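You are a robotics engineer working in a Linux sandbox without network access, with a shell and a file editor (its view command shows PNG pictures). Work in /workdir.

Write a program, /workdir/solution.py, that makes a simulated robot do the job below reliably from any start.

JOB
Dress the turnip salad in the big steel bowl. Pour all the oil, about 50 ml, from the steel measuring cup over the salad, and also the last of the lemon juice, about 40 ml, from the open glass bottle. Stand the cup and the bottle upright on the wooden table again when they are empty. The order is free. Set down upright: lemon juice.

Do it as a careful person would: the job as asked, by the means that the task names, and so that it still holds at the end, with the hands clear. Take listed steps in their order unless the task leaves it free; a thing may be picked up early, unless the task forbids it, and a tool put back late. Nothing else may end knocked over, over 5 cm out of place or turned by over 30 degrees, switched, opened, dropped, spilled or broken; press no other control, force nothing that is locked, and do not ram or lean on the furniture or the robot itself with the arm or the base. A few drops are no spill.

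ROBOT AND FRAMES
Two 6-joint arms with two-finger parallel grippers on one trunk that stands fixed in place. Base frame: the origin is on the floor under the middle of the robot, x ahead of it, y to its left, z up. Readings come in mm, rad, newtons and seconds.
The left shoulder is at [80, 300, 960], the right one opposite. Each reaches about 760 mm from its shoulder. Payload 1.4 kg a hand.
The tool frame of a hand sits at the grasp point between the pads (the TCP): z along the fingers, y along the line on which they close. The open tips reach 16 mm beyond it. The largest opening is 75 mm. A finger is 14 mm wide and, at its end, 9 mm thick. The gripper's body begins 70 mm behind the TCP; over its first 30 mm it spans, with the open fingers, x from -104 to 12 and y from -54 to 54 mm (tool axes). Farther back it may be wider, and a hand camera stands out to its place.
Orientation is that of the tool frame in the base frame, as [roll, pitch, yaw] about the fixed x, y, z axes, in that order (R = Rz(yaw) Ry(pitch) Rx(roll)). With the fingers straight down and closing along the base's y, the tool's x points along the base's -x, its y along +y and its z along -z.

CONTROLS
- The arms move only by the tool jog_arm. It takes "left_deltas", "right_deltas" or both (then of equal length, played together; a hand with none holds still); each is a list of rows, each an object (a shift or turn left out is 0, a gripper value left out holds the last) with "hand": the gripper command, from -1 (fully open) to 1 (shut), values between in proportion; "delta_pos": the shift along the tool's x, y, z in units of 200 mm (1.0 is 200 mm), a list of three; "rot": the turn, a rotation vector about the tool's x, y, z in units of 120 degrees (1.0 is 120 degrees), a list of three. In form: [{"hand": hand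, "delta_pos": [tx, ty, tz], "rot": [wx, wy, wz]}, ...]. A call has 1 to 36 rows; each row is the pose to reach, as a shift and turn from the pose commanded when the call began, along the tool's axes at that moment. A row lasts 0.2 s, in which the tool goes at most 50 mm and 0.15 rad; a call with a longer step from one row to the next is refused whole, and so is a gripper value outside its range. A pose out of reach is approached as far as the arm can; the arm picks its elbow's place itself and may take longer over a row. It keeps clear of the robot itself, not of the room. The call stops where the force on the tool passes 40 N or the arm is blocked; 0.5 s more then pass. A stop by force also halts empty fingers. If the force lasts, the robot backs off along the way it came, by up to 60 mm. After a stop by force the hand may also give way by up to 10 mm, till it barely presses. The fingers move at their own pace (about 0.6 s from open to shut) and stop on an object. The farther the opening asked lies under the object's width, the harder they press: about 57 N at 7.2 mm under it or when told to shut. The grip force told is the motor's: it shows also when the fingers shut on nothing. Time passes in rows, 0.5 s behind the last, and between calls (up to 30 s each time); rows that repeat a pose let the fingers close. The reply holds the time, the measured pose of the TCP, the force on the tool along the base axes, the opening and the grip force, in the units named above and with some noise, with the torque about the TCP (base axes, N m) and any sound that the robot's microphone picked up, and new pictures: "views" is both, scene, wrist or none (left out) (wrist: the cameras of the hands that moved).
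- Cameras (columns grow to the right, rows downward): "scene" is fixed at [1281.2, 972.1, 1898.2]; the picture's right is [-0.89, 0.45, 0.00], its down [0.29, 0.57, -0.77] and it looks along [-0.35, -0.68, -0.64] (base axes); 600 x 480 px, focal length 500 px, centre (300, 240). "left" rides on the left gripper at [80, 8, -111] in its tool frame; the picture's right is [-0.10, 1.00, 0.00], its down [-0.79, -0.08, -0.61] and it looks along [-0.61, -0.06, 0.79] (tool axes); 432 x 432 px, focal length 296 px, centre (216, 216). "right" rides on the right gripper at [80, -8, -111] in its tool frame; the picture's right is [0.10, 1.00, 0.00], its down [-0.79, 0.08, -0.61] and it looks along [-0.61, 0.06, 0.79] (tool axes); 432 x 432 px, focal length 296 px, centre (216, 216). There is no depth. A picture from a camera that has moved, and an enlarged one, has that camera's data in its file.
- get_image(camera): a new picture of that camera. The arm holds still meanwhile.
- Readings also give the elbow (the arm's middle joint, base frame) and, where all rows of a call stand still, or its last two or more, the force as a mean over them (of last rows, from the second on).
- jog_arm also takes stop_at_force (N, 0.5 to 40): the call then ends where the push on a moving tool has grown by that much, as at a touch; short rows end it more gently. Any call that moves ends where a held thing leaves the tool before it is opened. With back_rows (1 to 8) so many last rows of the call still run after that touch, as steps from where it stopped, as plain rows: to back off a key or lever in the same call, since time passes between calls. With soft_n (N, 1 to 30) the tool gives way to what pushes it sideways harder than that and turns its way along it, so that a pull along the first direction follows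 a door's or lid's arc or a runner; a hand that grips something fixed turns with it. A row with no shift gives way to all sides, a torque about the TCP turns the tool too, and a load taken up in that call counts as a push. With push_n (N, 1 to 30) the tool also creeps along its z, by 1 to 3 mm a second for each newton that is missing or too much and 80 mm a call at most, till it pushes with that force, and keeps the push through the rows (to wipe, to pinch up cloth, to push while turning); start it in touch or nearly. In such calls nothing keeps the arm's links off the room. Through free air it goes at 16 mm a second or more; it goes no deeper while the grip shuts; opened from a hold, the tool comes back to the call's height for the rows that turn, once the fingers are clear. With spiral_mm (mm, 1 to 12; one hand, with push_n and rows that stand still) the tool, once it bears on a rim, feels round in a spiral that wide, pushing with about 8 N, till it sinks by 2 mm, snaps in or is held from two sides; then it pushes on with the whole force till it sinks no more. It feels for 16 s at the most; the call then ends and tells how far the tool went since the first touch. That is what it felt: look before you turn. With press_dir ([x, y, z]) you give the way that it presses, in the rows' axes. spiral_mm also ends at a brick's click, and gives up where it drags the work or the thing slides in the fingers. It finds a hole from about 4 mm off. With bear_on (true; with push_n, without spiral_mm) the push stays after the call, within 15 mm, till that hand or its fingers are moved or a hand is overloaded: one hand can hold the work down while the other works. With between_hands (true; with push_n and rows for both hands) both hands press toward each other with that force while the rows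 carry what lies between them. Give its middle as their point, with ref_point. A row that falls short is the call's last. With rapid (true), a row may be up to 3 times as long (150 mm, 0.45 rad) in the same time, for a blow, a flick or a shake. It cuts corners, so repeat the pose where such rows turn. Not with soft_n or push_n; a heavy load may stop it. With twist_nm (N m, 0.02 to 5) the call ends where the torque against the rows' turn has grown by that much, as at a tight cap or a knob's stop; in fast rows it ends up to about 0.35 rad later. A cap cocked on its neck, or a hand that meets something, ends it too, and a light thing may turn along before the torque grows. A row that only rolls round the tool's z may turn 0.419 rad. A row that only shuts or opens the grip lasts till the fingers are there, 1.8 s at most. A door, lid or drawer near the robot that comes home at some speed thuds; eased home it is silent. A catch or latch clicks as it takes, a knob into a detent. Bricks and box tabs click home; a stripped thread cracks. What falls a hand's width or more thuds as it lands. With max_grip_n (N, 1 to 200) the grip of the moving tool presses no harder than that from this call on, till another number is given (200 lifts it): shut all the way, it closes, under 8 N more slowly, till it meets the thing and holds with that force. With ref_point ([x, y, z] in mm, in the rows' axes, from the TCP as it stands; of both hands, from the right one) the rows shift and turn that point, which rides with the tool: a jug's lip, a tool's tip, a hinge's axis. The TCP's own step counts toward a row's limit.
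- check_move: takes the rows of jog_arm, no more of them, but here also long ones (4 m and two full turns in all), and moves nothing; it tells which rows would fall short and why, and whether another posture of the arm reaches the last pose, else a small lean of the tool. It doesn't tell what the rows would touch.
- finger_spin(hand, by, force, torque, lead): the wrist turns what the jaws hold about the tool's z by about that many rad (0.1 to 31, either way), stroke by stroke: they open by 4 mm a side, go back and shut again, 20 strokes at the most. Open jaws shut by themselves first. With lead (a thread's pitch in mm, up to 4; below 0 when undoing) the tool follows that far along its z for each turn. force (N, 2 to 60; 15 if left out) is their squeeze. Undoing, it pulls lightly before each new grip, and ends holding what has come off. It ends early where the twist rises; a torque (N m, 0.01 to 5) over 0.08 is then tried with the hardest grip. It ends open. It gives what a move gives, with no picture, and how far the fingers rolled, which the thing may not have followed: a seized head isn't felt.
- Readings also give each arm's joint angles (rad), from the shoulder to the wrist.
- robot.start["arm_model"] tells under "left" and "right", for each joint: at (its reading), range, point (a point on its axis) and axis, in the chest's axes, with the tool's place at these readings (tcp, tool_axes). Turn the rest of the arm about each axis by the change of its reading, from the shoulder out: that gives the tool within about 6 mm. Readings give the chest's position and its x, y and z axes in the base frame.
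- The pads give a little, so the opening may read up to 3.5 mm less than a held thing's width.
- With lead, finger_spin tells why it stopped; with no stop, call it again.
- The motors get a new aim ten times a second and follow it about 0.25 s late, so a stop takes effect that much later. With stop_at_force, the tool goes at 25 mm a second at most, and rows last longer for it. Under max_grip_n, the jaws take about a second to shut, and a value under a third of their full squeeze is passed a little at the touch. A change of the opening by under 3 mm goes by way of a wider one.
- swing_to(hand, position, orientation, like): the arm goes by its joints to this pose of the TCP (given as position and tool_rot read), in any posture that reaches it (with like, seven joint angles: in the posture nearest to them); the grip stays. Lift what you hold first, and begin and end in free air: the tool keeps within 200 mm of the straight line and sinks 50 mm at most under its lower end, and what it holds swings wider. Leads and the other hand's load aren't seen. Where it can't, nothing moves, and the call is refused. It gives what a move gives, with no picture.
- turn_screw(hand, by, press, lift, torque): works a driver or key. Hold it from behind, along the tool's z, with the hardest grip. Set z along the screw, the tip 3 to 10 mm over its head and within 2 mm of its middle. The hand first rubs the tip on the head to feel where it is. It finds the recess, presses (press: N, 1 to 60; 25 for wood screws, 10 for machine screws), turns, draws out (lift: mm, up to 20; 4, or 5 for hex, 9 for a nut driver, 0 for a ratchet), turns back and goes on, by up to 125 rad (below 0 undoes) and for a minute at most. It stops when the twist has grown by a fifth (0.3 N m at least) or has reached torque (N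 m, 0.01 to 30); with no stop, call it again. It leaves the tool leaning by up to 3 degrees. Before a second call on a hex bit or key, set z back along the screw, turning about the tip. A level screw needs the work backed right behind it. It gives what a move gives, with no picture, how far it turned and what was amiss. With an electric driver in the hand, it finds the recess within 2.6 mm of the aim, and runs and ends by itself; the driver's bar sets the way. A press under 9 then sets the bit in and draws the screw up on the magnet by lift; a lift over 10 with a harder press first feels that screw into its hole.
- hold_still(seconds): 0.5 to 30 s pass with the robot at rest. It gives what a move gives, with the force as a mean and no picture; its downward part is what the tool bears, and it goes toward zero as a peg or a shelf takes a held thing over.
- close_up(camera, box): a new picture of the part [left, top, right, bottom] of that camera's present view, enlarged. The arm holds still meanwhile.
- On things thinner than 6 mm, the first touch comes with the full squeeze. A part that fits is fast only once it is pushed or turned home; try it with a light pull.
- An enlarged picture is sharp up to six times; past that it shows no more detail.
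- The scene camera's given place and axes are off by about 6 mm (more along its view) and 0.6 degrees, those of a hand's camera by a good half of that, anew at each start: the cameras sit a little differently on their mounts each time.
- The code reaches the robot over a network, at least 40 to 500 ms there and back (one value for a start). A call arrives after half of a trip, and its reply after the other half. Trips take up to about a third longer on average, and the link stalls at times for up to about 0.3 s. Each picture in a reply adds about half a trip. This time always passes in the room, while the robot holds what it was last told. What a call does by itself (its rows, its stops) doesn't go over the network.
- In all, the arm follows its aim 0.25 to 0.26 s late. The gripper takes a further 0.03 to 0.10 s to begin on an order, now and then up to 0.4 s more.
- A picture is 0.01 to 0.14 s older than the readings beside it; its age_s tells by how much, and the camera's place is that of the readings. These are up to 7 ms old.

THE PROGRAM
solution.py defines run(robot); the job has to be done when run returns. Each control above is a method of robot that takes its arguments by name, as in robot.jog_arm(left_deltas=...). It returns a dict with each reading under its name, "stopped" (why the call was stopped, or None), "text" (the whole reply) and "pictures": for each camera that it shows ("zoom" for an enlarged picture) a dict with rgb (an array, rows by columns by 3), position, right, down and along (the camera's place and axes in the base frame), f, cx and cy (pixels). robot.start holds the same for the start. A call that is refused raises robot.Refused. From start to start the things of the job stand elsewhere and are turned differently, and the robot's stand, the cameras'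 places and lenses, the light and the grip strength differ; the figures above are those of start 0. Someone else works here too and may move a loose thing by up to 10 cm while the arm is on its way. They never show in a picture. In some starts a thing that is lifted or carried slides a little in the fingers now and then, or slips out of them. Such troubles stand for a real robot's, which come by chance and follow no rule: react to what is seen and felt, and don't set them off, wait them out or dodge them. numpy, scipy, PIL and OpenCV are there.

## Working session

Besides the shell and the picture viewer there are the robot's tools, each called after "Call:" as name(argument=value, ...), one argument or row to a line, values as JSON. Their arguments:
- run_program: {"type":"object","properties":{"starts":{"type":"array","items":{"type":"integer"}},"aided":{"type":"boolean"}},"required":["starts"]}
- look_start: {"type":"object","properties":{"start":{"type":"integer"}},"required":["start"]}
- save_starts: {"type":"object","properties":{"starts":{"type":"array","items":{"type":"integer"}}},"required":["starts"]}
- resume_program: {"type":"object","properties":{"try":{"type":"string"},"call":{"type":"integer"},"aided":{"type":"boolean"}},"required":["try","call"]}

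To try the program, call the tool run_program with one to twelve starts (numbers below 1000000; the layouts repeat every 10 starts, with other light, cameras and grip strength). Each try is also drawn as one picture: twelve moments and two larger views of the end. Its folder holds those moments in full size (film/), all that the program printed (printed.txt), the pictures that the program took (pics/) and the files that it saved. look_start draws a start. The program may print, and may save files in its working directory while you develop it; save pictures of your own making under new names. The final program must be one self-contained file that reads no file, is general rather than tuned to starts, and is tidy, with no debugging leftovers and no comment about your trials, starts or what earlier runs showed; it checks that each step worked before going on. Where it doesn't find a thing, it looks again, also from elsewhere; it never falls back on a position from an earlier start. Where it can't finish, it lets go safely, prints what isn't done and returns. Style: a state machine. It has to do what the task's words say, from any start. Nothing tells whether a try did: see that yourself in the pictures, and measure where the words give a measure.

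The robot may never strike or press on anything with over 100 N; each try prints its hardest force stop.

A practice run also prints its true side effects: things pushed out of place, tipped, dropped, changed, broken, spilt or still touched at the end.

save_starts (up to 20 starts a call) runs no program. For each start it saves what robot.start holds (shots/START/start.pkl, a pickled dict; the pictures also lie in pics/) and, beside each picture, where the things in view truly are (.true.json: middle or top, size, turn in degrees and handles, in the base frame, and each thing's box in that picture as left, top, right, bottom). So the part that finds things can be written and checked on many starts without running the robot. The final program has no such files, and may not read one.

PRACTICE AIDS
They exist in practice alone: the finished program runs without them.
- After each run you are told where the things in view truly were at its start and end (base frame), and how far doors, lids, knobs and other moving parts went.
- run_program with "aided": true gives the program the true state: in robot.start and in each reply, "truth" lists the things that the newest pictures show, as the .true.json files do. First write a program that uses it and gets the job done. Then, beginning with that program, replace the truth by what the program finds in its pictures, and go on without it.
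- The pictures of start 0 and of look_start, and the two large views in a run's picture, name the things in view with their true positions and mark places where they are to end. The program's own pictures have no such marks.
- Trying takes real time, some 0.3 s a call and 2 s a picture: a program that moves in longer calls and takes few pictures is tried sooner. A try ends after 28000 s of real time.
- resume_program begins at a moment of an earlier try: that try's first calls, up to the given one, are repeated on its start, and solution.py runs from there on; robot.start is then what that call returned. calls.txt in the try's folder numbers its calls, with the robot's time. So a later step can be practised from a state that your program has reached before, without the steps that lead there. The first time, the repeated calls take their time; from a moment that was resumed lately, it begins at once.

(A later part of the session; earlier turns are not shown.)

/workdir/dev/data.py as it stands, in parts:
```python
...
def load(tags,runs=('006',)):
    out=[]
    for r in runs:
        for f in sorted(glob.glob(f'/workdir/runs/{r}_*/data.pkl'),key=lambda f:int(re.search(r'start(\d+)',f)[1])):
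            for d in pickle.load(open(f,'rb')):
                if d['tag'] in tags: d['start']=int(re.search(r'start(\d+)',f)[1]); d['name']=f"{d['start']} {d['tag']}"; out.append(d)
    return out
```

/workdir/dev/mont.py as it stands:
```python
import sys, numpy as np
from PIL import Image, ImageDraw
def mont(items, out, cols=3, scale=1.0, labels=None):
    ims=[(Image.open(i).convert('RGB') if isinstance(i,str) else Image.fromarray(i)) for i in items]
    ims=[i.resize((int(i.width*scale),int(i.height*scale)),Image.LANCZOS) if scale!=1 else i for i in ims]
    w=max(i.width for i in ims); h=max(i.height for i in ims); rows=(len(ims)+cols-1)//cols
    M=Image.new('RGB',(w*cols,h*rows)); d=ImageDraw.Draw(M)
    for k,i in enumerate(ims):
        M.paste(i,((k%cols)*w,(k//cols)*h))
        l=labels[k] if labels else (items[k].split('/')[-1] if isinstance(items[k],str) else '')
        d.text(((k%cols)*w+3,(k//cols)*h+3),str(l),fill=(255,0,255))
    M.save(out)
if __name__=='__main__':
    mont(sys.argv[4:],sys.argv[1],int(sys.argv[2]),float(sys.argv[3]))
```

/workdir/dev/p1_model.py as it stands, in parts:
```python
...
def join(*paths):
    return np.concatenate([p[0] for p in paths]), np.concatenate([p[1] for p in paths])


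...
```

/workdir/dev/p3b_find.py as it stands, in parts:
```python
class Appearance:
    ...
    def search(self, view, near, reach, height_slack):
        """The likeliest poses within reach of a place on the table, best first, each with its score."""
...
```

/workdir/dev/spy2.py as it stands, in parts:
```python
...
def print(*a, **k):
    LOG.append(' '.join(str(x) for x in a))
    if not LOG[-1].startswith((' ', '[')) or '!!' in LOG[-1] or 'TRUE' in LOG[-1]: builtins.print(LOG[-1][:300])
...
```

Call:
run_program(
  starts=[0,1,2,3,4,5,6,7,8],
  aided=true,
)

```text
start 0: the program ran to its end; ended at 464 s after 288 calls; force stops 0; side effects: none; picture: runs/009_start0/film.png
truly, at the start (base frame, mm): measuring cup middle [642.0, 225.0, 916.0], turned -31.0 degrees; steel salad bowl middle [582.0, -75.0, 953.0], turned 85.0 degrees; prep table top [946.0, 58.0, 890.0], turned 90.0 degrees; lemon juice bottle middle [578.0, -412.0, 984.0], turned -101.0 degrees; small glass prep bowl middle [753.0, 370.0, 913.0], turned 90.0 degrees; lemon juice bottle cap middle [770.0, -330.0, 901.0], turned 90.0 degrees; small glass prep bowl middle [764.0, 473.0, 913.0], turned 130.0 degrees; measuring tablespoon middle [832.0, 163.0, 900.0], turned 38.0 degrees
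truly, at the end (base frame, mm): measuring cup middle [654.0, 222.0, 916.0], turned -31.0 degrees; steel salad bowl middle [582.0, -75.0, 953.0], turned 85.0 degrees; prep table top [946.0, 58.0, 890.0], turned 90.0 degrees; lemon juice bottle middle [592.0, -407.0, 984.0], turned -89.0 degrees
truly, parts that move: processor spindle turns from 0 (shut) to 360 (open) degrees: 0 at the start, 0 to 0 on the way, 0 at the end
measuring cup: no way was found to pour it
measuring cup: the bowl has moved
      TRUE MOVE measuring cup [ 1. -1. -4.] tilt 0
bottle: it slipped out of the fingers
   !! 197 None ["right hand out of reach, approached as far as the arm can: row 1 (row 1: the arm can't take that pose from this posture; short by 0.0 mm and 0.07 rad)"]
      TRUE MOVE lemon juice bottle [ 5. -1. -1.] tilt 0
end 288 464.3

start 1: the program ran to its end; ended at 228 s after 187 calls; force stops 0; side effects: none; picture: runs/009_start1/film.png
truly, at the start (base frame, mm): measuring cup middle [551.0, 387.0, 916.0], turned 64.0 degrees; steel salad bowl middle [537.0, -13.0, 953.0], turned -1.0 degrees; prep table top [896.0, 108.0, 890.0], turned 90.0 degrees; lemon juice bottle middle [568.0, -239.0, 984.0], turned -12.0 degrees; small glass prep bowl middle [714.0, 523.0, 913.0], turned 130.0 degrees; small glass prep bowl middle [703.0, 420.0, 913.0], turned 90.0 degrees; lemon juice bottle cap middle [720.0, -280.0, 901.0], turned 90.0 degrees
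truly, at the end (base frame, mm): measuring cup middle [554.0, 388.0, 916.0], turned 64.0 degrees; steel salad bowl middle [537.0, -13.0, 953.0], turned -1.0 degrees; prep table top [896.0, 108.0, 890.0], turned 90.0 degrees; lemon juice bottle middle [579.0, -238.0, 984.0], turned -12.0 degrees
truly, parts that move: processor spindle turns from 0 (shut) to 360 (open) degrees: 0 at the start, 0 to 0 on the way, 0 at the end
      TRUE MOVE lemon juice bottle [ 6.  1. -1.] tilt 0
end 187 227.5

start 2: the program ran to its end; ended at 170 s after 155 calls; force stops 0; side effects: measuring cup was dropped, not set down; picture: runs/009_start2/film.png
truly, at the start (base frame, mm): measuring cup middle [485.0, 256.0, 916.0], turned -91.0 degrees; steel salad bowl middle [618.0, -22.0, 953.0], turned 90.0 degrees; prep table top [896.0, 58.0, 890.0], turned 90.0 degrees; lemon juice bottle middle [525.0, -233.0, 984.0], turned -73.0 degrees; small glass prep bowl middle [703.0, 370.0, 913.0], turned 90.0 degrees; lemon juice bottle cap middle [720.0, -330.0, 901.0], turned 90.0 degrees; small glass prep bowl middle [714.0, 473.0, 913.0], turned 130.0 degrees
truly, at the end (base frame, mm): measuring cup middle [542.0, 12.0, 978.0], turned 175.0 degrees; steel salad bowl middle [618.0, -22.0, 953.0], turned 90.0 degrees; prep table top [896.0, 58.0, 890.0], turned 90.0 degrees; lemon juice bottle middle [527.0, -232.0, 984.0], turned -69.0 degrees
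measuring cup: it slipped out of the fingers
      TRUE MOVE measuring cup [ 21.  23. -78.] tilt 32
measuring cup: it was not found
      TRUE MOVE lemon juice bottle [10.  1. -2.] tilt 0
Not done: the oil is not all poured (it was not found).
Not done: the measuring cup was not seen standing on the table (it was not found).
end 155 170.1

start 3: the program ran to its end; ended at 240 s after 194 calls; force stops 0; side effects: none; picture: runs/009_start3/film.png
truly, at the start (base frame, mm): measuring cup middle [472.0, 189.0, 916.0], turned -86.0 degrees; steel salad bowl middle [544.0, -85.0, 953.0], turned -173.0 degrees; prep table top [896.0, 8.0, 890.0], turned 90.0 degrees; lemon juice bottle middle [509.0, -436.0, 984.0], turned 138.0 degrees; small glass prep bowl middle [703.0, 320.0, 913.0], turned 90.0 degrees; lemon juice bottle cap middle [720.0, -380.0, 901.0], turned 90.0 degrees; small glass prep bowl middle [714.0, 423.0, 913.0], turned 130.0 degrees
truly, at the end (base frame, mm): measuring cup middle [475.0, 186.0, 916.0], turned -85.0 degrees; steel salad bowl middle [544.0, -85.0, 953.0], turned -173.0 degrees; prep table top [896.0, 8.0, 890.0], turned 90.0 degrees; lemon juice bottle middle [513.0, -438.0, 984.0], turned 138.0 degrees
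Not done: the measuring cup was not seen standing on the table ().
end 194 239.7

start 4: the program ran to its end; ended at 271 s after 205 calls; force stops 0; side effects: none; picture: runs/009_start4/film.png
truly, at the start (base frame, mm): measuring cup middle [519.0, 277.0, 916.0], turned -108.0 degrees; steel salad bowl middle [514.0, -113.0, 953.0], turned -87.0 degrees; prep table top [846.0, 58.0, 890.0], turned 90.0 degrees; lemon juice bottle middle [554.0, -295.0, 984.0], turned -109.0 degrees; small glass prep bowl middle [653.0, 370.0, 913.0], turned 90.0 degrees; lemon juice bottle cap middle [670.0, -330.0, 901.0], turned 90.0 degrees; small glass prep bowl middle [664.0, 473.0, 913.0], turned 130.0 degrees; measuring tablespoon middle [732.0, 163.0, 900.0], turned 38.0 degrees; small glass prep bowl middle [749.0, 261.0, 913.0], turned 170.0 degrees
truly, at the end (base frame, mm): measuring cup middle [528.0, 279.0, 916.0], turned -118.0 degrees; steel salad bowl middle [514.0, -113.0, 953.0], turned -87.0 degrees; prep table top [846.0, 58.0, 890.0], turned 90.0 degrees; lemon juice bottle middle [560.0, -295.0, 984.0], turned -109.0 degrees; small glass prep bowl middle [653.0, 370.0, 913.0], turned 90.0 degrees
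truly, parts that move: processor spindle turns from 0 (shut) to 360 (open) degrees: 0 at the start, 0 to 0 on the way, 0 at the end; safety pin slides from 0 (shut) to 5 (open) mm: -0 at the start, -0 to -0 on the way, -0 at the end
measuring cup: the bowl has moved
measuring cup: the bowl has moved
measuring cup: the bowl has moved
      TRUE MOVE lemon juice bottle [ 5. -3. -1.] tilt 0
end 205 270.9

start 5: the program ran to its end; ended at 253 s after 200 calls; force stops 0; side effects: none; picture: runs/009_start5/film.png
truly, at the start (base frame, mm): measuring cup middle [515.0, 258.0, 916.0], turned -76.0 degrees; steel salad bowl middle [500.0, -65.0, 953.0], turned -2.0 degrees; prep table top [846.0, 58.0, 890.0], turned 90.0 degrees; lemon juice bottle middle [547.0, -256.0, 984.0], turned -50.0 degrees; small glass prep bowl middle [653.0, 370.0, 913.0], turned 90.0 degrees; lemon juice bottle cap middle [670.0, -330.0, 901.0], turned 90.0 degrees; small glass prep bowl middle [664.0, 473.0, 913.0], turned 130.0 degrees; measuring tablespoon middle [732.0, 163.0, 900.0], turned 38.0 degrees; small glass prep bowl middle [749.0, 261.0, 913.0], turned 170.0 degrees
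truly, at the end (base frame, mm): measuring cup middle [521.0, 259.0, 916.0], turned -76.0 degrees; steel salad bowl middle [500.0, -65.0, 953.0], turned -2.0 degrees; prep table top [846.0, 58.0, 890.0], turned 90.0 degrees; lemon juice bottle middle [556.0, -256.0, 984.0], turned -50.0 degrees; small glass prep bowl middle [653.0, 370.0, 913.0], turned 90.0 degrees
truly, parts that move: processor spindle turns from 0 (shut) to 360 (open) degrees: 0 at the start, 0 to 0 on the way, 0 at the end
bottle: it is not where it was seen
end 200 252.8

start 6: the program ran to its end; ended at 260 s after 203 calls; force stops 0; side effects: measuring cup tipped; spilled 50 ml or g; something was spilt; picture: runs/009_start6/film.png
truly, at the start (base frame, mm): measuring cup middle [536.0, 310.0, 916.0], turned -46.0 degrees; steel salad bowl middle [570.0, -33.0, 953.0], turned 90.0 degrees; prep table top [896.0, 108.0, 890.0], turned 90.0 degrees; lemon juice bottle middle [471.0, -268.0, 984.0], turned 121.0 degrees; small glass prep bowl middle [703.0, 420.0, 913.0], turned 90.0 degrees; lemon juice bottle cap middle [720.0, -280.0, 901.0], turned 90.0 degrees
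truly, at the end (base frame, mm): measuring cup middle [571.0, 224.0, 917.0], turned -38.0 degrees; steel salad bowl middle [570.0, -33.0, 953.0], turned 91.0 degrees; prep table top [896.0, 108.0, 890.0], turned 90.0 degrees; lemon juice bottle middle [482.0, -269.0, 984.0], turned 121.0 degrees
   !! 43 stopped in row 9 (left hand): the held thing left the tool; the commanded pose is now the measured one ['stopped in row 9 (left hand): the held thing left the tool; the commanded pose is now the measured one']
measuring cup: it slipped out of the fingers
measuring cup: it was not found
      TRUE MOVE lemon juice bottle [ 5. -1. -1.] tilt 0
Not done: the oil is not all poured (it was not found).
Not done: the measuring cup was not seen standing on the table (it was not found).
end 203 260.2

start 7: the program ran to its end; ended at 276 s after 174 calls; force stops 0; side effects: none; picture: runs/009_start7/film.png
truly, at the start (base frame, mm): measuring cup middle [553.0, 208.0, 916.0], turned 56.0 degrees; steel salad bowl middle [568.0, -22.0, 953.0], turned 90.0 degrees; prep table top [846.0, 58.0, 890.0], turned 90.0 degrees; lemon juice bottle middle [498.0, -192.0, 984.0], turned -175.0 degrees; small glass prep bowl middle [653.0, 370.0, 913.0], turned 90.0 degrees; lemon juice bottle cap middle [670.0, -330.0, 901.0], turned 90.0 degrees; small glass prep bowl middle [664.0, 473.0, 913.0], turned 130.0 degrees; measuring tablespoon middle [732.0, 163.0, 900.0], turned 38.0 degrees; small glass prep bowl middle [749.0, 261.0, 913.0], turned 170.0 degrees
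truly, at the end (base frame, mm): measuring cup middle [551.0, 212.0, 916.0], turned 48.0 degrees; steel salad bowl middle [568.0, -22.0, 953.0], turned 90.0 degrees; prep table top [846.0, 58.0, 890.0], turned 90.0 degrees; lemon juice bottle middle [502.0, -192.0, 984.0], turned -177.0 degrees; small glass prep bowl middle [653.0, 370.0, 913.0], turned 90.0 degrees
truly, parts that move: processor spindle turns from 0 (shut) to 360 (open) degrees: 0 at the start, 0 to 0 on the way, 0 at the end
end 174 275.4

start 8: the program ran to its end; ended at 310 s after 199 calls; force stops 0; side effects: none; picture: runs/009_start8/film.png
truly, at the start (base frame, mm): measuring cup middle [456.0, 289.0, 916.0], turned -85.0 degrees; steel salad bowl middle [544.0, -27.0, 953.0], turned -105.0 degrees; prep table top [896.0, 58.0, 890.0], turned 90.0 degrees; lemon juice bottle middle [540.0, -269.0, 984.0], turned -104.0 degrees; small glass prep bowl middle [703.0, 370.0, 913.0], turned 90.0 degrees; lemon juice bottle cap middle [720.0, -330.0, 901.0], turned 90.0 degrees; small glass prep bowl middle [714.0, 473.0, 913.0], turned 130.0 degrees
truly, at the end (base frame, mm): measuring cup middle [451.0, 276.0, 916.0], turned -78.0 degrees; steel salad bowl middle [544.0, -27.0, 953.0], turned -104.0 degrees; prep table top [896.0, 58.0, 890.0], turned 90.0 degrees; lemon juice bottle middle [555.0, -266.0, 984.0], turned -99.0 degrees
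Not done: the measuring cup was not seen standing on the table ().
end 199 309.8
```

```bash
cd /workdir; for s in 2 6; do echo "=== $s"; grep -v "down:" runs/009_start$s/log.txt | sed -n '1,/PARK/p' | cut -c1-215; done
```

```text
=== 2
[0] 0s RAISE_HANDS
[2] 6s SURVEY
      [4] find salad bowl scene [643.5  -8.4 865.2] score 0.91 lean 1.0 err [ 25.5  13.6 -24.8] yaw 0
      [6] find measuring cup scene [507.1 301.3 886.7] score 0.92 lean 0.3 err [21.3  1.8 -3.3] yaw 1
      [9] find bottle scene none
      [11] find bottle scene [ 552.1 -223.7  884.9] score 0.84 lean 0.2 err [27.1  9.3 -5.1] yaw 0
[11] 6s NEXT_VESSEL
[11] 6s SIGHT
      [14] find salad bowl left [618.1 -22.9 895.7] score 0.86 lean 1.9 err [ 0.1 -0.9  5.7] yaw 0
      [16] find salad bowl scene [642.9 -15.  885.8] score 0.88 lean 0.6 err [24.9  7.  -4.2] yaw 0
      [19] find measuring cup left [491.7 305.3 892.2] score 0.90 lean 1.3 err [5.9 5.8 2.2] yaw 2
[19] 19s APPROACH
[20] 25s ALIGN
      [22] track 0.89 off [ -4.9 -10.4   4.1] lean [ 0.3 -1.4] miss 1.0
      [25] track 0.87 off [-0.1 -0.4 -0.1] lean [ 0.2 -1.5] miss 1.3
[25] 29s GRIP
      [30] grip     miss [ 0.1  0.8 -0.6] sag [0.7 0.8 2.3] w 16.5 tilt goal 2 read 2 true 13 true-read [-4.2  7.3 -2.1] lip-bowl [-156.5  313.3  -72.6] gap 142
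[30] 34s LIFT
      [34] lift     miss [ 0.5 -1.5 -3. ] sag [-0.6 -0.3 -5.9] w 16.5 tilt goal 2 read 1 true 13 true-read [-4.5  6.9 -2.4] lip-bowl [-154.6  330.5  -35.7] gap 129
[34] 37s CARRY
      [36] find salad bowl scene [618.2 -25.  888.6] score 0.81 lean 0.7 err [ 0.2 -3.  -1.4] yaw 0
      [41] find salad bowl scene [618.4 -25.8 888.1] score 0.71 lean 0.7 err [ 0.4 -3.8 -1.9] yaw 0
measuring cup: it slipped out of the fingers
      [44] carry    miss [-3.5 -0.3 -4.2] sag [ -5.7   2.4 -11.1] w 1.5 tilt goal 22 read 21 true 66 true-read [ -8.6  21.4 -15.8] lip-bowl [-88.7  69.4  65.3] gap 18
[44] 48s LET_GO
[46] 52s SIGHT
      TRUE MOVE measuring cup [ 21.  23. -78.] tilt 32
      [49] find salad bowl left [618.7 -20.1 896.6] score 0.85 lean 1.7 err [0.7 1.9 6.6] yaw 0
      [51] find salad bowl scene [618.1 -22.5 890.2] score 0.89 lean 0.7 err [ 0.1 -0.5  0.2] yaw 0
      [56] find measuring cup left none
      [60] find measuring cup scene none
      [64] find measuring cup scene none
      [68] find measuring cup scene none
      [73] find measuring cup left [1007.6  488.   886.3] score 0.67 lean 3.8 err [431.2 474.1 -75.7] yaw 107
measuring cup: it was not found
[74] 71s PARK
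=== 6
[0] 0s RAISE_HANDS
[2] 6s SURVEY
      [4] find salad bowl scene [583.4 -44.3 905.8] score 0.81 lean 0.5 err [ 13.4 -11.3  15.8] yaw 0
      [6] find measuring cup scene [518.9 327.4 889.4] score 0.92 lean 0.1 err [ 13.1 -13.9  -0.6] yaw 0
      [7] find bottle scene none
      [11] find bottle scene none
      [13] find bottle scene [ 493.3 -264.8  900.7] score 0.87 lean 0.4 err [22.3  3.2 10.7] yaw 0
[13] 6s NEXT_VESSEL
[13] 6s SIGHT
      [16] find salad bowl left [570.9 -29.4 903.8] score 0.87 lean 5.2 err [ 0.9  3.6 13.8] yaw 0
      [18] find salad bowl scene [584.3 -42.7 891.3] score 0.79 lean 0.5 err [14.3 -9.7  1.3] yaw 0
      [21] find measuring cup left [506.7 356.6 898. ] score 0.90 lean 4.0 err [ 0.9 15.3  8. ] yaw 3
[21] 26s APPROACH
[22] 31s ALIGN
      [27] track 0.91 off [ -0.1 -13.1  10.3] lean [-0.3 -1.7] miss 1.3
      [31] track 0.92 off [-0.5 -2.8  1.1] lean [-0.4 -1.8] miss 0.7
[31] 42s GRIP
      [36] grip     miss [-0.1  0.1 -3.4] sag [1.3 0.5 4.2] w 17.6 tilt goal 2 read 2 true 0 true-read [ 1.2  2.5 -7.3] lip-bowl [-100.9  380.1  -76.2] gap 177
[36] 48s LIFT
      [40] lift     miss [ 0.3  0.7 -3.7] sag [ -2.6   2.  -17.5] w 17.6 tilt goal 2 read 1 true 1 true-read [ 1.1  2.  -8.3] lip-bowl [-97.3 393.  -36.4] gap 166
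[40] 52s CARRY
      [42] find salad bowl scene [570.8 -29.7 902.5] score 0.80 lean 0.4 err [ 0.8  3.3 12.5] yaw 0
   !! 43 stopped in row 9 (left hand): the held thing left the tool; the commanded pose is now the measured one ['stopped in row 9 (left hand): the held thing left the tool; the commanded pose is now the measured on
measuring cup: it slipped out of the fingers
      [45] carry    miss [0. 0. 0.] sag [0. 0. 0.] w 0.1 tilt goal 6 read 6 true 85 true-read [  81.2  -75.  -150. ] lip-bowl [-58.8 311.7 -81.4] gap 79
[45] 58s LET_GO
[47] 62s SIGHT
      [50] find salad bowl left [589.8 -39.5 899.5] score 0.74 lean 0.8 err [19.8 -6.5  9.5] yaw 0
      [52] find salad bowl scene [570.9 -29.6 902.6] score 0.81 lean 0.5 err [ 0.9  3.4 12.6] yaw 0
      [57] find measuring cup left none
      [62] find measuring cup left none
      [67] find measuring cup left none
      [71] find measuring cup scene none
      [75] find measuring cup scene none
      [79] find measuring cup scene none
      [84] find measuring cup left none
      [89] find measuring cup left none
      [94] find measuring cup left none
      [100] find measuring cup left none
      [105] find measuring cup left none
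      [109] find measuring cup left [881.8 -92.  917.8] score 0.63 lean 4.9 err [ 345.1 -342.8   26.8] yaw 84
measuring cup: it was not found
[110] 125s PARK
```

```bash
cd /workdir/dev; cat > lg.py <<'EOF'
import sys,pickle,glob,re
sys.path.insert(0,'/workdir/dev')
from mont import mont
def logs(pat):
    for f in sorted(glob.glob(f'/workdir/runs/{pat}/log.pkl'),key=lambda f:(f.split('/')[3][:3],int(re.search(r'start(\d+)',f)[1]))):
        yield f.split('/')[3], pickle.load(open(f,'rb'))
if __name__=='__main__':
    # lg.py 'pattern,pattern' 'python filter on d' cols scale
    ims=[];lab=[]
    for pat in sys.argv[1].split(','):
        for name,L in logs(pat):
            for d in L['pics']:
                if eval(sys.argv[2],{},dict(d,t=d['tag'],v=(d['vessel'] or '')[:1])): ims.append(d['pic']['rgb']); lab.append(f"{name[:3]}/{name[9:]} {d['n']} {d['tag']}")
    print(len(ims)); mont(ims[:48],'/workdir/v/a.png',int(sys.argv[3]),float(sys.argv[4]),lab)
EOF
python lg.py '009_start2,009_start6' "v=='m' and t.startswith(('dbg','held'))" 4 0.65
```

```text
12
```

View /workdir/v/a.png

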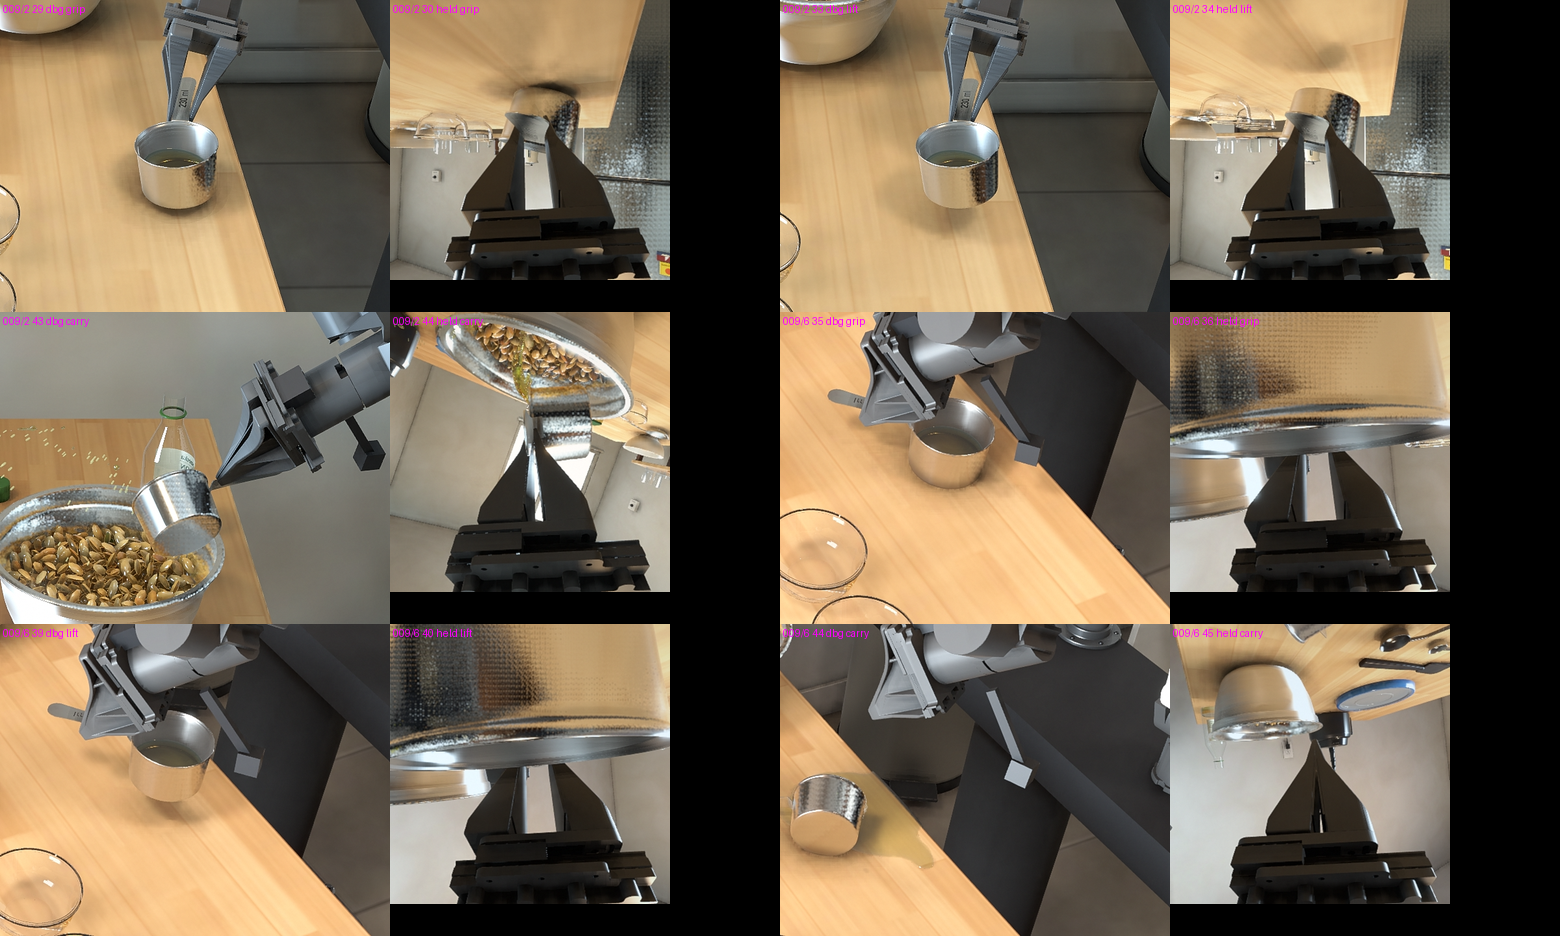

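```bash
cd /workdir/dev; cat > w1.py <<'EOF'
from lg import *
import numpy as np
for pat in sys.argv[1].split(','):
  for name,L in logs(pat):
    for side in ('left','right'):
        ms=[m for m in L['moves'] if m['side']==side and m['tag'] in ('GRIP','LIFT','CARRY','POUR','CARRY_BACK','SET_DOWN') and m['reply'][side+'_gripper_width']<70]
        out=[];last=None
        for m in ms:
            w=m['reply'][side+'_gripper_width']
            if w!=last: out.append('%s%.0f:%.1f'%(m['tag'][:2].lower(),m['reply']['clock']-ms[0]['reply']['clock'],w)); last=w
        print(name,side[0],'F',ms and ms[1]['reply'][side+'_grip_force'],' '.join(out))
EOF
python w1.py '008*,009*'; cd ..; for s in 0 1 3 4 5 7 8; do echo "=== $s"; sed -n '1,/PARK/p' runs/009_start$s/log.txt | grep -E "miss \[" | sed -E 's/miss.*sag \[[^]]*\]//' | cut -c6-150; done
```

```text
008_start9 l F 54.2 gr0:17.4 po24:17.3 ca58:17.2
008_start9 r F 54.0 gr0:58.1 po26:57.8
009_start0 l F 57.2 gr0:17.5 gr74:17.0 po121:16.7 po124:16.6 po128:16.5 se162:16.3 se176:16.2
009_start0 r F 56.3 gr0:59.3 li5:49.3 li7:35.4 li8:35.6 gr59:59.0 ca81:58.3 po92:57.5
009_start1 l F 54.1 gr0:17.3 po26:17.2 po29:17.1
009_start1 r F 53.9 gr0:57.6 li2:57.5 po25:57.8
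009_start2 l F 59.0 gr0:16.5 ca14:1.5
009_start2 r F 58.9 gr0:58.1 li3:57.6
009_start3 l F 57.1 gr0:17.4 po29:17.3
009_start3 r F 57.2 gr0:58.7 po32:58.9
009_start4 l F 58.9 gr0:17.4 po43:17.6 po46:17.5
009_start4 r F 59.0 gr0:58.1 po30:58.2
009_start5 l F 51.0 gr0:16.9 po23:16.8 po25:17.1
009_start5 r F 50.7 gr0:57.3
009_start6 l F 55.5 gr0:17.6 ca10:0.1
009_start6 r F 54.6 gr0:59.0
009_start7 l F 58.8 gr0:17.5 po31:17.4 po34:17.5
009_start7 r F 58.6 gr0:58.5 se72:58.2 se81:58.1
009_start8 l F 59.2 gr0:17.8 ca11:17.7 ca20:17.5 po32:17.4 po39:17.1 se79:17.3 se80:17.4 se82:17.3 se85:17.4 se86:17.3
009_start8 r F 54.1 gr0:58.1 li3:57.3 po41:57.2
=== 0
 [37] grip      w 17.5 tilt goal 4 read 4 true 0 true-read [  2.    1.7 -13.6] lip-bowl [-14.5 311.  -78.5] gap 166
 [40] lift      w 17.5 tilt goal 4 read 4 true 0 true-read [  1.9   1.6 -13.5] lip-bowl [-17.4 311.1 -43.1] gap 155
 [44] carry     w 17.5 tilt goal 4 read 4 true 0 true-read [  1.9   1.6 -13.5] lip-bowl [-17.4 311.1 -43.1] gap 155
 [49] carry_back  w 17.5 tilt goal 4 read 4 true 0 true-read [  2.3   0.6 -13.5] lip-bowl [-13.5 310.  -40.3] gap 155
 [61] set_down  w 17.5 tilt goal 6 read 5 true 2 true-read [  1.    0.7 -10.7] lip-bowl [-12.6 315.6 -80.8] gap 166
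 [88] grip      w 17.0 tilt goal 4 read 4 true 0 true-read [ 1.9  0.5 -8.4] lip-bowl [-11.4 309.4 -78.2] gap 166
 [92] lift      w 17.0 tilt goal 4 read 3 true 0 true-read [ 2.2  1.6 -8. ] lip-bowl [ -9.7 303.5 -31.6] gap 154
 [104] carry     w 17.0 tilt goal 22 read 21 true 17 true-read [  2.    1.1 -14.1] lip-bowl [-85.9  54.1  75.5] gap 28
 [114] carry     w 17.0 tilt goal 23 read 22 true 18 true-read [  1.4   1.6 -13.3] lip-bowl [-79.3  66.7  77.3] gap 30
 [118] flow      w 17.0 tilt goal 54 read 53 true 49 true-read [  5.4   0.4 -17.8] lip-bowl [ 4.1 13.4 42.5] gap 15
 [122] flow      w 16.6 tilt goal 84 read 85 true 80 true-read [  9.6  -2.7 -17. ] lip-bowl [ 4.3  9.4 77.5] gap 75
 [126] flow      w 16.5 tilt goal 117 read 118 true 114 true-read [ 13.7  -7.7 -13.4] lip-bowl [  7.7  10.1 188.7] gap 189
 [132] pour      w 16.5 tilt goal 13 read 12 true 9 true-read [  1.    2.2 -12.3] lip-bowl [-102.3   95.6   79.1] gap 29
 [139] carry_back  w 16.5 tilt goal 4 read 3 true 1 true-read [ 1.7  2.3 -9.8] lip-bowl [-11.6 310.  -39.4] gap 160
 [152] set_down  w 16.2 tilt goal 6 read 6 true 5 true-read [-0.  -1.1 -8.6] lip-bowl [ -4.3 309.  -77.2] gap 167
=== 1
 [38] grip      w 17.3 tilt goal 6 read 6 true 0 true-read [-7.3 -1.4 -5.5] lip-bowl [-40.6 367.9 -78.4] gap 212
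 [43] lift      w 17.3 tilt goal 6 read 7 true 1 true-read [-8.  -0.8 -7.4] lip-bowl [-40.9 367.8 -37.4] gap 200
 [55] carry     w 17.3 tilt goal 21 read 20 true 16 true-read [  0.6   6.7 -10.6] lip-bowl [-79.2  64.   74.4] gap 27
 [59] flow      w 17.3 tilt goal 53 read 52 true 46 true-read [  2.    2.2 -17.7] lip-bowl [ 0.5  9.4 44.8] gap 17
 [63] flow      w 17.2 tilt goal 86 read 87 true 81 true-read [  6.6  -3.8 -20.2] lip-bowl [ 6.5  1.  39. ] gap 37
 [67] flow      w 17.1 tilt goal 119 read 118 true 112 true-read [ 11.1  -9.1 -17.4] lip-bowl [12.  -1.2 94.3] gap 95
 [73] pour      w 17.1 tilt goal 4 read 5 true 4 true-read [ 0.3  8.6 -7.1] lip-bowl [-131.1   98.9   88.5] gap 39
 [80] carry_back  w 17.1 tilt goal 6 read 6 true 0 true-read [-8.   0.8 -5.5] lip-bowl [-41.7 372.8 -39. ] gap 206
 [94] set_down  w 17.1 tilt goal 7 read 7 true 3 true-read [-8.9 -1.9 -1.9] lip-bowl [-39.  356.4 -81.2] gap 215
=== 3
 [32] grip      w 17.4 tilt goal 4 read 5 true 0 true-read [-1.9  5.3 -8.4] lip-bowl [-112.1  327.8  -78.1] gap 92
 [36] lift      w 17.4 tilt goal 4 read 4 true 1 true-read [-2.1  4.9 -8.5] lip-bowl [-111.7  326.9  -37.5] gap 80
 [48] carry     w 17.4 tilt goal 23 read 22 true 18 true-read [  3.6   8.  -20.8] lip-bowl [-69.7  55.5  69.8] gap 24
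 [52] flow      w 17.4 tilt goal 54 read 53 true 48 true-read [  9.4   3.4 -27.4] lip-bowl [ 7.6 -3.8 32.8] gap 4
 [56] flow      w 17.4 tilt goal 86 read 87 true 82 true-read [ 16.5  -1.8 -26.3] lip-bowl [14.3 -6.1 41.2] gap 39
 [60] flow      w 17.3 tilt goal 117 read 117 true 113 true-read [ 22.4  -8.  -21.2] lip-bowl [ 16.6 -15.1 148. ] gap 148
 [66] pour      w 17.3 tilt goal 11 read 11 true 8 true-read [  0.    7.6 -19.4] lip-bowl [-99.1  90.4  70.8] gap 20
 [73] carry_back  w 17.3 tilt goal 4 read 5 true 1 true-read [-2.5  5.  -8.8] lip-bowl [-112.3  329.1  -36.2] gap 82
 [87] set_down  w 17.3 tilt goal 6 read 6 true 3 true-read [-2.   7.3 -5. ] lip-bowl [-105.1  335.8  -81.6] gap 87
=== 4
 [33] grip      w 17.4 tilt goal 1 read 1 true 4 true-read [-0.6  3.9  1. ] lip-bowl [ 34.4 390.1 -74.1] gap 205
 [36] lift      w 17.4 tilt goal 1 read 1 true 4 true-read [-0.4  4.3  1.3] lip-bowl [ 41.8 391.1 -33.2] gap 193
 [45] carry     w 17.4 tilt goal 3 read 2 true 1 true-read [ 2.2  5.4 -1.4] lip-bowl [-77.1 113.5  85.1] gap 33
 [52] carry     w 17.4 tilt goal 3 read 2 true 5 true-read [ 0.7  4.6 -2.8] lip-bowl [-132.6   73.6   81.2] gap 29
 [59] carry     w 17.4 tilt goal 3 read 3 true 5 true-read [-0.2  3.4 -3. ] lip-bowl [-134.6   86.3   85.2] gap 34
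 [69] carry     w 17.4 tilt goal 22 read 22 true 19 true-read [-0.7  4.4 -3.3] lip-bowl [-76.4  62.8  82.8] gap 36
 [74] flow      w 17.4 tilt goal 61 read 59 true 56 true-read [-0.3  4.8 -9.2] lip-bowl [-7.9 -9.3 33.7] gap 10
 [78] flow      w 17.5 tilt goal 95 read 96 true 92 true-read [  1.    2.8 -11.4] lip-bowl [-6.1 -8.  48.9] gap 48
 [82] flow      w 17.5 tilt goal 122 read 123 true 119 true-read [  3.    0.8 -11.8] lip-bowl [-11.   -8.8  99.5] gap 100
 [89] pour      w 17.5 tilt goal 3 read 3 true 5 true-read [ 1.   4.2 -2.1] lip-bowl [-132.2   95.6   86.2] gap 35
 [96] carry_back  w 17.5 tilt goal 1 read 1 true 2 true-read [-1.1  3.8  1.7] lip-bowl [ -7.2 428.6 -29.5] gap 190
 [110] set_down  w 17.5 tilt goal 3 read 3 true 4 true-read [-0.8  3.7  0.5] lip-bowl [  5.  401.  -74.9] gap 205
=== 5
 [31] grip      w 16.9 tilt goal 4 read 4 true 0 true-read [ 3.7 -5.4 -1.3] lip-bowl [ 24.5 397.8 -78.9] gap 136
 [34] lift      w 16.9 tilt goal 4 read 4 true 0 true-read [ 4.5 -5.9 -2.1] lip-bowl [ 25.6 397.8 -42.9] gap 126
 [46] carry     w 16.9 tilt goal 23 read 22 true 24 true-read [ 3.3 -7.2  1.7] lip-bowl [-78.5  55.8  85.4] gap 39
 [50] flow      w 16.9 tilt goal 53 read 53 true 55 true-read [-1.  -7.6  1.8] lip-bowl [-10.8   2.1  60.4] gap 33
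 [54] flow      w 17.1 tilt goal 82 read 83 true 84 true-read [-3.5 -6.6  2.4] lip-bowl [-11.4   7.5  55.1] gap 51
 [58] flow      w 17.1 tilt goal 118 read 118 true 119 true-read [-6.8 -7.5  0.6] lip-bowl [-17.2   5.2 133.5] gap 134
 [65] pour      w 17.1 tilt goal 1 read 1 true 4 true-read [ 4.7 -7.5  0.1] lip-bowl [-103.1  123.1  103.1] gap 51
 [72] carry_back  w 17.1 tilt goal 4 read 4 true 0 true-read [ 4.3 -5.5 -1.7] lip-bowl [ 24.6 398.8 -40.7] gap 127
 [86] set_down  w 17.1 tilt goal 5 read 5 true 4 true-read [ 2.1 -2.8  1.4] lip-bowl [ 11.7 402.8 -82.4] gap 135
=== 7
 [28] grip      w 17.5 tilt goal 3 read 3 true 1 true-read [-6.3 -5.3  3. ] lip-bowl [-21.9 230.8 -73.8] gap 59
 [33] lift      w 17.5 tilt goal 3 read 3 true 1 true-read [-7.1 -5.3  3. ] lip-bowl [-19.  226.9 -37.8] gap 51
 [44] carry     w 17.5 tilt goal 22 read 21 true 22 true-read [-9.6 -5.2  3.9] lip-bowl [-83.1  51.   79.3] gap 33
 [48] flow      w 17.5 tilt goal 55 read 54 true 54 true-read [-11.1  -6.9   3.8] lip-bowl [-11.8  -1.6  50.9] gap 24
 [52] flow      w 17.5 tilt goal 88 read 88 true 89 true-read [-12.3  -6.7   5.5] lip-bowl [-13.   -1.3  52.5] gap 51
 [56] flow      w 17.5 tilt goal 119 read 119 true 120 true-read [-14.5  -6.7   8.1] lip-bowl [-15.7   0.1 112.4] gap 114
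 [62] pour      w 17.5 tilt goal 7 read 7 true 8 true-read [-7.5 -3.   4.3] lip-bowl [-137.9   78.2   83.9] gap 35
 [68] carry_back  w 17.5 tilt goal 3 read 2 true 1 true-read [-7.1 -5.9  3.3] lip-bowl [-38.5 238.6 -26.9] gap 49
 [81] set_down  w 17.5 tilt goal 2 read 2 true 2 true-read [-7.7 -7.1  5.6] lip-bowl [-31.7 238.2 -73.9] gap 60
=== 8
 [39] grip      w 17.8 tilt goal 1 read 1 true 1 true-read [-0.9  4.2 -4.1] lip-bowl [-139.4  342.2  -74.7] gap 136
 [43] lift      w 17.8 tilt goal 1 read 1 true 1 true-read [-1.   3.4 -5.7] lip-bowl [-137.3  341.3  -36.7] gap 124
 [55] carry     w 17.5 tilt goal 22 read 21 true 27 true-read [  7.7   3.7 -20.3] lip-bowl [-29.8  35.2  69.3] gap 22
 [59] flow      w 17.5 tilt goal 50 read 49 true 53 true-read [ 13.7   0.9 -21.8] lip-bowl [ 49.8 -14.4  34. ] gap 2
 [63] flow      w 17.4 tilt goal 83 read 83 true 86 true-read [ 16.8  -6.4 -17.1] lip-bowl [ 55.8 -28.9  41.8] gap 37
 [67] flow      w 17.1 tilt goal 117 read 118 true 120 true-read [20.8 -8.3 -9.4] lip-bowl [ 57.7 -26.2 160.1] gap 160
 [73] pour      w 17.1 tilt goal 10 read 10 true 16 true-read [  3.5   2.2 -18.9] lip-bowl [-73.6  59.7  71.1] gap 20
 [80] carry_back  w 17.1 tilt goal 1 read 2 true 9 true-read [  1.4  -1.4 -10.5] lip-bowl [-133.8  358.7  -36. ] gap 119
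 [93] set_down  w 17.3 tilt goal 2 read 2 true 0 true-read [ 0.2  2.  -3.6] lip-bowl [-137.   363.5  -76.7] gap 124
```

```bash
cd /workdir/dev; python - <<'EOF'
from lg import *
import numpy as np
np.set_printoptions(precision=2,suppress=True,linewidth=200)
for name,L in logs('009_start6'):
    for m in L['moves']:
        if 32<=m['n']<=43:
            print(m['n'],m['tag'],m['reply']['clock'],m['reply']['left_position'],m['reply']['left_tool_rot'],m['reply']['left_gripper_width'],m['reply']['left_contact_force'])
            if m['n']==43:
                for r in m['kw']['left_deltas']: print(np.array(r['delta_pos'])*200,np.array(r['rot'])*120)
                print(m['reply']['text'])
                pickle.dump(m['kw']['left_deltas'],open('/workdir/v/rows.pkl','wb'))
    d=[d for d in L['pics'] if d['n']==36][0]; print(d['grasp'])
EOF
cat ../runs/009_start6/calls.txt | sed -n 30,45p; python lg.py '009_start0' "v=='b' and t.startswith(('dbg','held')) and n<205" 4 0.65; sed -n '/PARK/,$p' ../runs/009_start0/log.txt | grep -v down: | cut -c1-200 | head -40
```

```text
32 GRIP 44.8 [561.3, 290.8, 961.1] [3.081, 0.913, 2.323] 75.0 [0.8, 0.1, 1.5]
33 GRIP 46.2 [559.0, 290.6, 946.6] [3.105, 0.899, 2.342] 75.0 [-0.6, -0.1, 1.8]
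34 GRIP 48.2 [558.8, 290.6, 944.2] [3.112, 0.897, 2.349] 17.6 [-1.3, -0.2, 1.7]
37 LIFT 51.1 [554.4, 291.2, 969.8] [-3.119, 0.871, 2.387] 17.6 [-2.7, -0.7, -2.0]
38 LIFT 52.5 [559.2, 291.2, 983.9] [3.131, 0.889, 2.363] 17.6 [0.6, 0.1, -4.0]
43 CARRY 57.7 [504.0, 274.7, 1089.8] [3.03, 0.962, 2.058] 0.1 [1.2, 0.5, 1.3]
[-3.91 -2.85 -5.28] [ 0.49 -0.34  0.58]
[-11.05  -8.42 -15.41] [ 1.53 -0.87  1.65]
[-21.33 -16.72 -30.42] [ 3.11 -1.6   3.2 ]
[-31.46 -25.   -45.49] [ 4.69 -2.33  4.76]
[-41.45 -33.26 -60.59] [ 6.26 -3.05  6.32]
[-50.81 -41.33 -75.35] [ 7.89 -3.64  7.77]
[-60.09 -49.35 -90.17] [ 9.53 -4.23  9.22]
[ -69.27  -57.33 -105.05] [11.16 -4.82 10.67]
[ -75.34  -62.63 -114.99] [12.25 -5.22 11.63]
[ -78.36  -65.27 -119.98] [12.8  -5.42 12.12]
clock: 57.7
left_position: [504.0, 274.7, 1089.8]
left_tool_rot: [3.03, 0.962, 2.058]
left_contact_force: [1.2, 0.5, 1.3]
left_wrist_torque: [-0.02, 0.02, -0.01]
left_gripper_width: 0.1
left_grip_force: 42.0
left_joint angles: [-0.168, 0.305, 0.0, 1.22, 1.049, 0.74, -0.937]
left_elbow: [153.8, 317.6, 1210.5]
right_position: [290.0, -330.1, 1149.3]
right_tool_rot: [3.14, 0.777, 3.134]
right_contact_force: [0.1, -0.1, -0.3]
right_wrist_torque: [0.0, -0.03, 0.03]
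right_gripper_width: 75.2
right_grip_force: 0.0
right_joint angles: [-0.202, -0.475, 0.0, 1.613, 1.237, 1.433, -0.14]
right_elbow: [-35.4, -277.3, 1196.0]
left joints allow a turn about the tool's z of: [1.047, -3.142]
chest position: [0.1, -0.0, 960.1]
chest axes: [[1.0, 0.0, 0.0], [0.0, 1.0, 0.0], [0.0, 0.0, 1.0]]
stopped in row 9 (left hand): the held thing left the tool; the commanded pose is now the measured one
((array([73.6 ,  0.  , 46.14]), array([[-0.64,  0.  ,  0.77],
       [ 0.  ,  1.  ,  0.  ],
       [-0.77,  0.  , -0.64]])), (array([ 82.65,  -0.  , -26.72]), array([[-0.64,  0.  , -0.77],
       [ 0.  ,  1.  ,  0.  ],
       [ 0.77,  0.  , -0.64]])))
30 41.8 s jog_arm
31 42.0 s get_image
32 44.8 s jog_arm
33 46.2 s jog_arm
34 48.2 s jog_arm
35 48.5 s close_up
36 49.0 s get_image
37 51.1 s jog_arm
38 52.5 s jog_arm
39 52.8 s close_up
40 53.3 s get_image
41 53.7 s close_up
42 54.3 s close_up
43 57.7 s jog_arm
44 58.0 s close_up
45 58.4 s get_image
4
[157] 244s PARK
[158] 248s NEXT_VESSEL
[158] 248s SIGHT
      [161] find salad bowl right [580.2 -55.7 907.4] score 0.86 lean 4.4 err [-1.8 19.3 17.4] yaw 0
      [163] find salad bowl scene [576.4 -76.3 893.7] score 0.80 lean 1.1 err [-5.6 -1.3  3.7] yaw 0
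      [166] find bottle right [ 580.3 -406.7  907.5] score 0.83 lean 5.5 err [ 2.3  5.3 17.5] yaw 0
[166] 258s APPROACH
[167] 264s ALIGN
      [170] track 0.59 off [-3.  -3.8 24.9] lean [-3.1 -5.8] miss 0.6
      [172] track 0.60 off [-2.8 -0.4  1.1] lean [-3.3 -5.4] miss 0.3
      [178] track 0.59 off [ 0.6 -1.3 -0.2] lean [-3.2 -5.2] miss 0.6
      [184] track 0.58 off [-0.6 -0.2  1.1] lean [-3.3 -5.2] miss 1.3
[184] 290s GRIP
      [189] grip     miss [ 0.1 -0.4  0.5] sag [-2.2 -0.5  3.1] w 59.3 tilt goal 6 read 6 true 1 true-read [  6.4   2.5 -27.1] lip-bowl [ -20.8 -323.    60.3] gap 181
[189] 297s LIFT
bottle: it slipped out of the fingers
      [196] lift     miss [ 2.8 -1.3 14.6] sag [ 4.5 -1.  26.6] w 35.6 tilt goal 6 read 9 true 0 true-read [  0.2   5.3 -81.2] lip-bowl [ -29.  -320.3   59.3] gap 179
[196] 307s LET_GO
   !! 197 None ["right hand out of reach, approached as far as the arm can: row 1 (row 1: the arm can't take that pose from this posture; short by 0.0 mm and 0.07 rad)"]
[198] 313s SIGHT
      [201] find salad bowl right [581.1 -55.1 909.5] score 0.87 lean 4.0 err [-0.9 19.9 19.5] yaw 0
      [203] find salad bowl scene [579.9 -56.3 908.7] score 0.82 lean 1.1 err [-2.1 18.7 18.7] yaw 0
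      [206] find bottle right [ 571.9 -401.8  910.5] score 0.83 lean 5.0 err [-2.1  5.2 20.5] yaw 0
[206] 323s APPROACH
[207] 329s ALIGN
      [209] track 0.66 off [ 2.5 -5.3  9.4] lean [-2.5 -5.1] miss 1.2
      [213] track 0.61 off [-1.5  0.4  0.9] lean [-3.2 -5.5] miss 0.9
      [216] track 0.58 off [ 0.2 -0.4  0.6] lean [-3.1 -5.2] miss 0.9
      [218] track 0.59 off [-0.6 -2.3  0.7] lean [-3.1 -5.2] miss 1.0
[218] 344s GRIP
      [226] grip     miss [-0.1 -0.1 -1.9] sag [ -4.4   0.5 -24.4] w 59.0 tilt goal 6 read 6 true 1 true-read [  6.2   2.3 -24.2] lip-bowl [ -24.6 -319.2   60.4] gap 177
[226] 356s LIFT
      [230] lift     miss [-3.2  1.4 -2.3] sag [-11.6   4.4 -65.1] w 59.0 tilt goal 6 read 5 true 1 true-read [  6.2   3.9 -25.9] lip-bowl [ -26.4 -317.    98.7] gap 174
[230] 361s CARRY
      [232] find salad bowl scene [584.7 -47.7 915. ] score 0.70 lean 0.5 err [ 2.7 27.3 25. ] yaw 0
      [237] find salad bowl scene [581.9 -53.2 909.9] score 0.78 lean 1.0 err [-0.1 21.8 19.9] yaw 0
      [241] find salad bowl scene [580.3 -57.1 906.8] score 0.80 lean 1.0 err [-1.7 17.9 16.8] yaw 0
      [243] carry    miss [-0.6  0.1  0.1] sag [-10.1   4.2 -42. ] w 58.3 tilt goal 64 read 63 true 64 true-read [  2.2  -7.5 -14.1] lip-bowl [-75.4 -37.4 113.3] gap 51
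[243] 381s POUR
      [247] flow     miss [-0.3 -3.6 -7.2] sag [ -7.2   1.8 -42.2] w 57.5 tilt goal 85 read 86 true 86 true-read [  5.6  -8.8 -13.8] lip-bowl [-17.7 -20.7  75.3] gap 48
```

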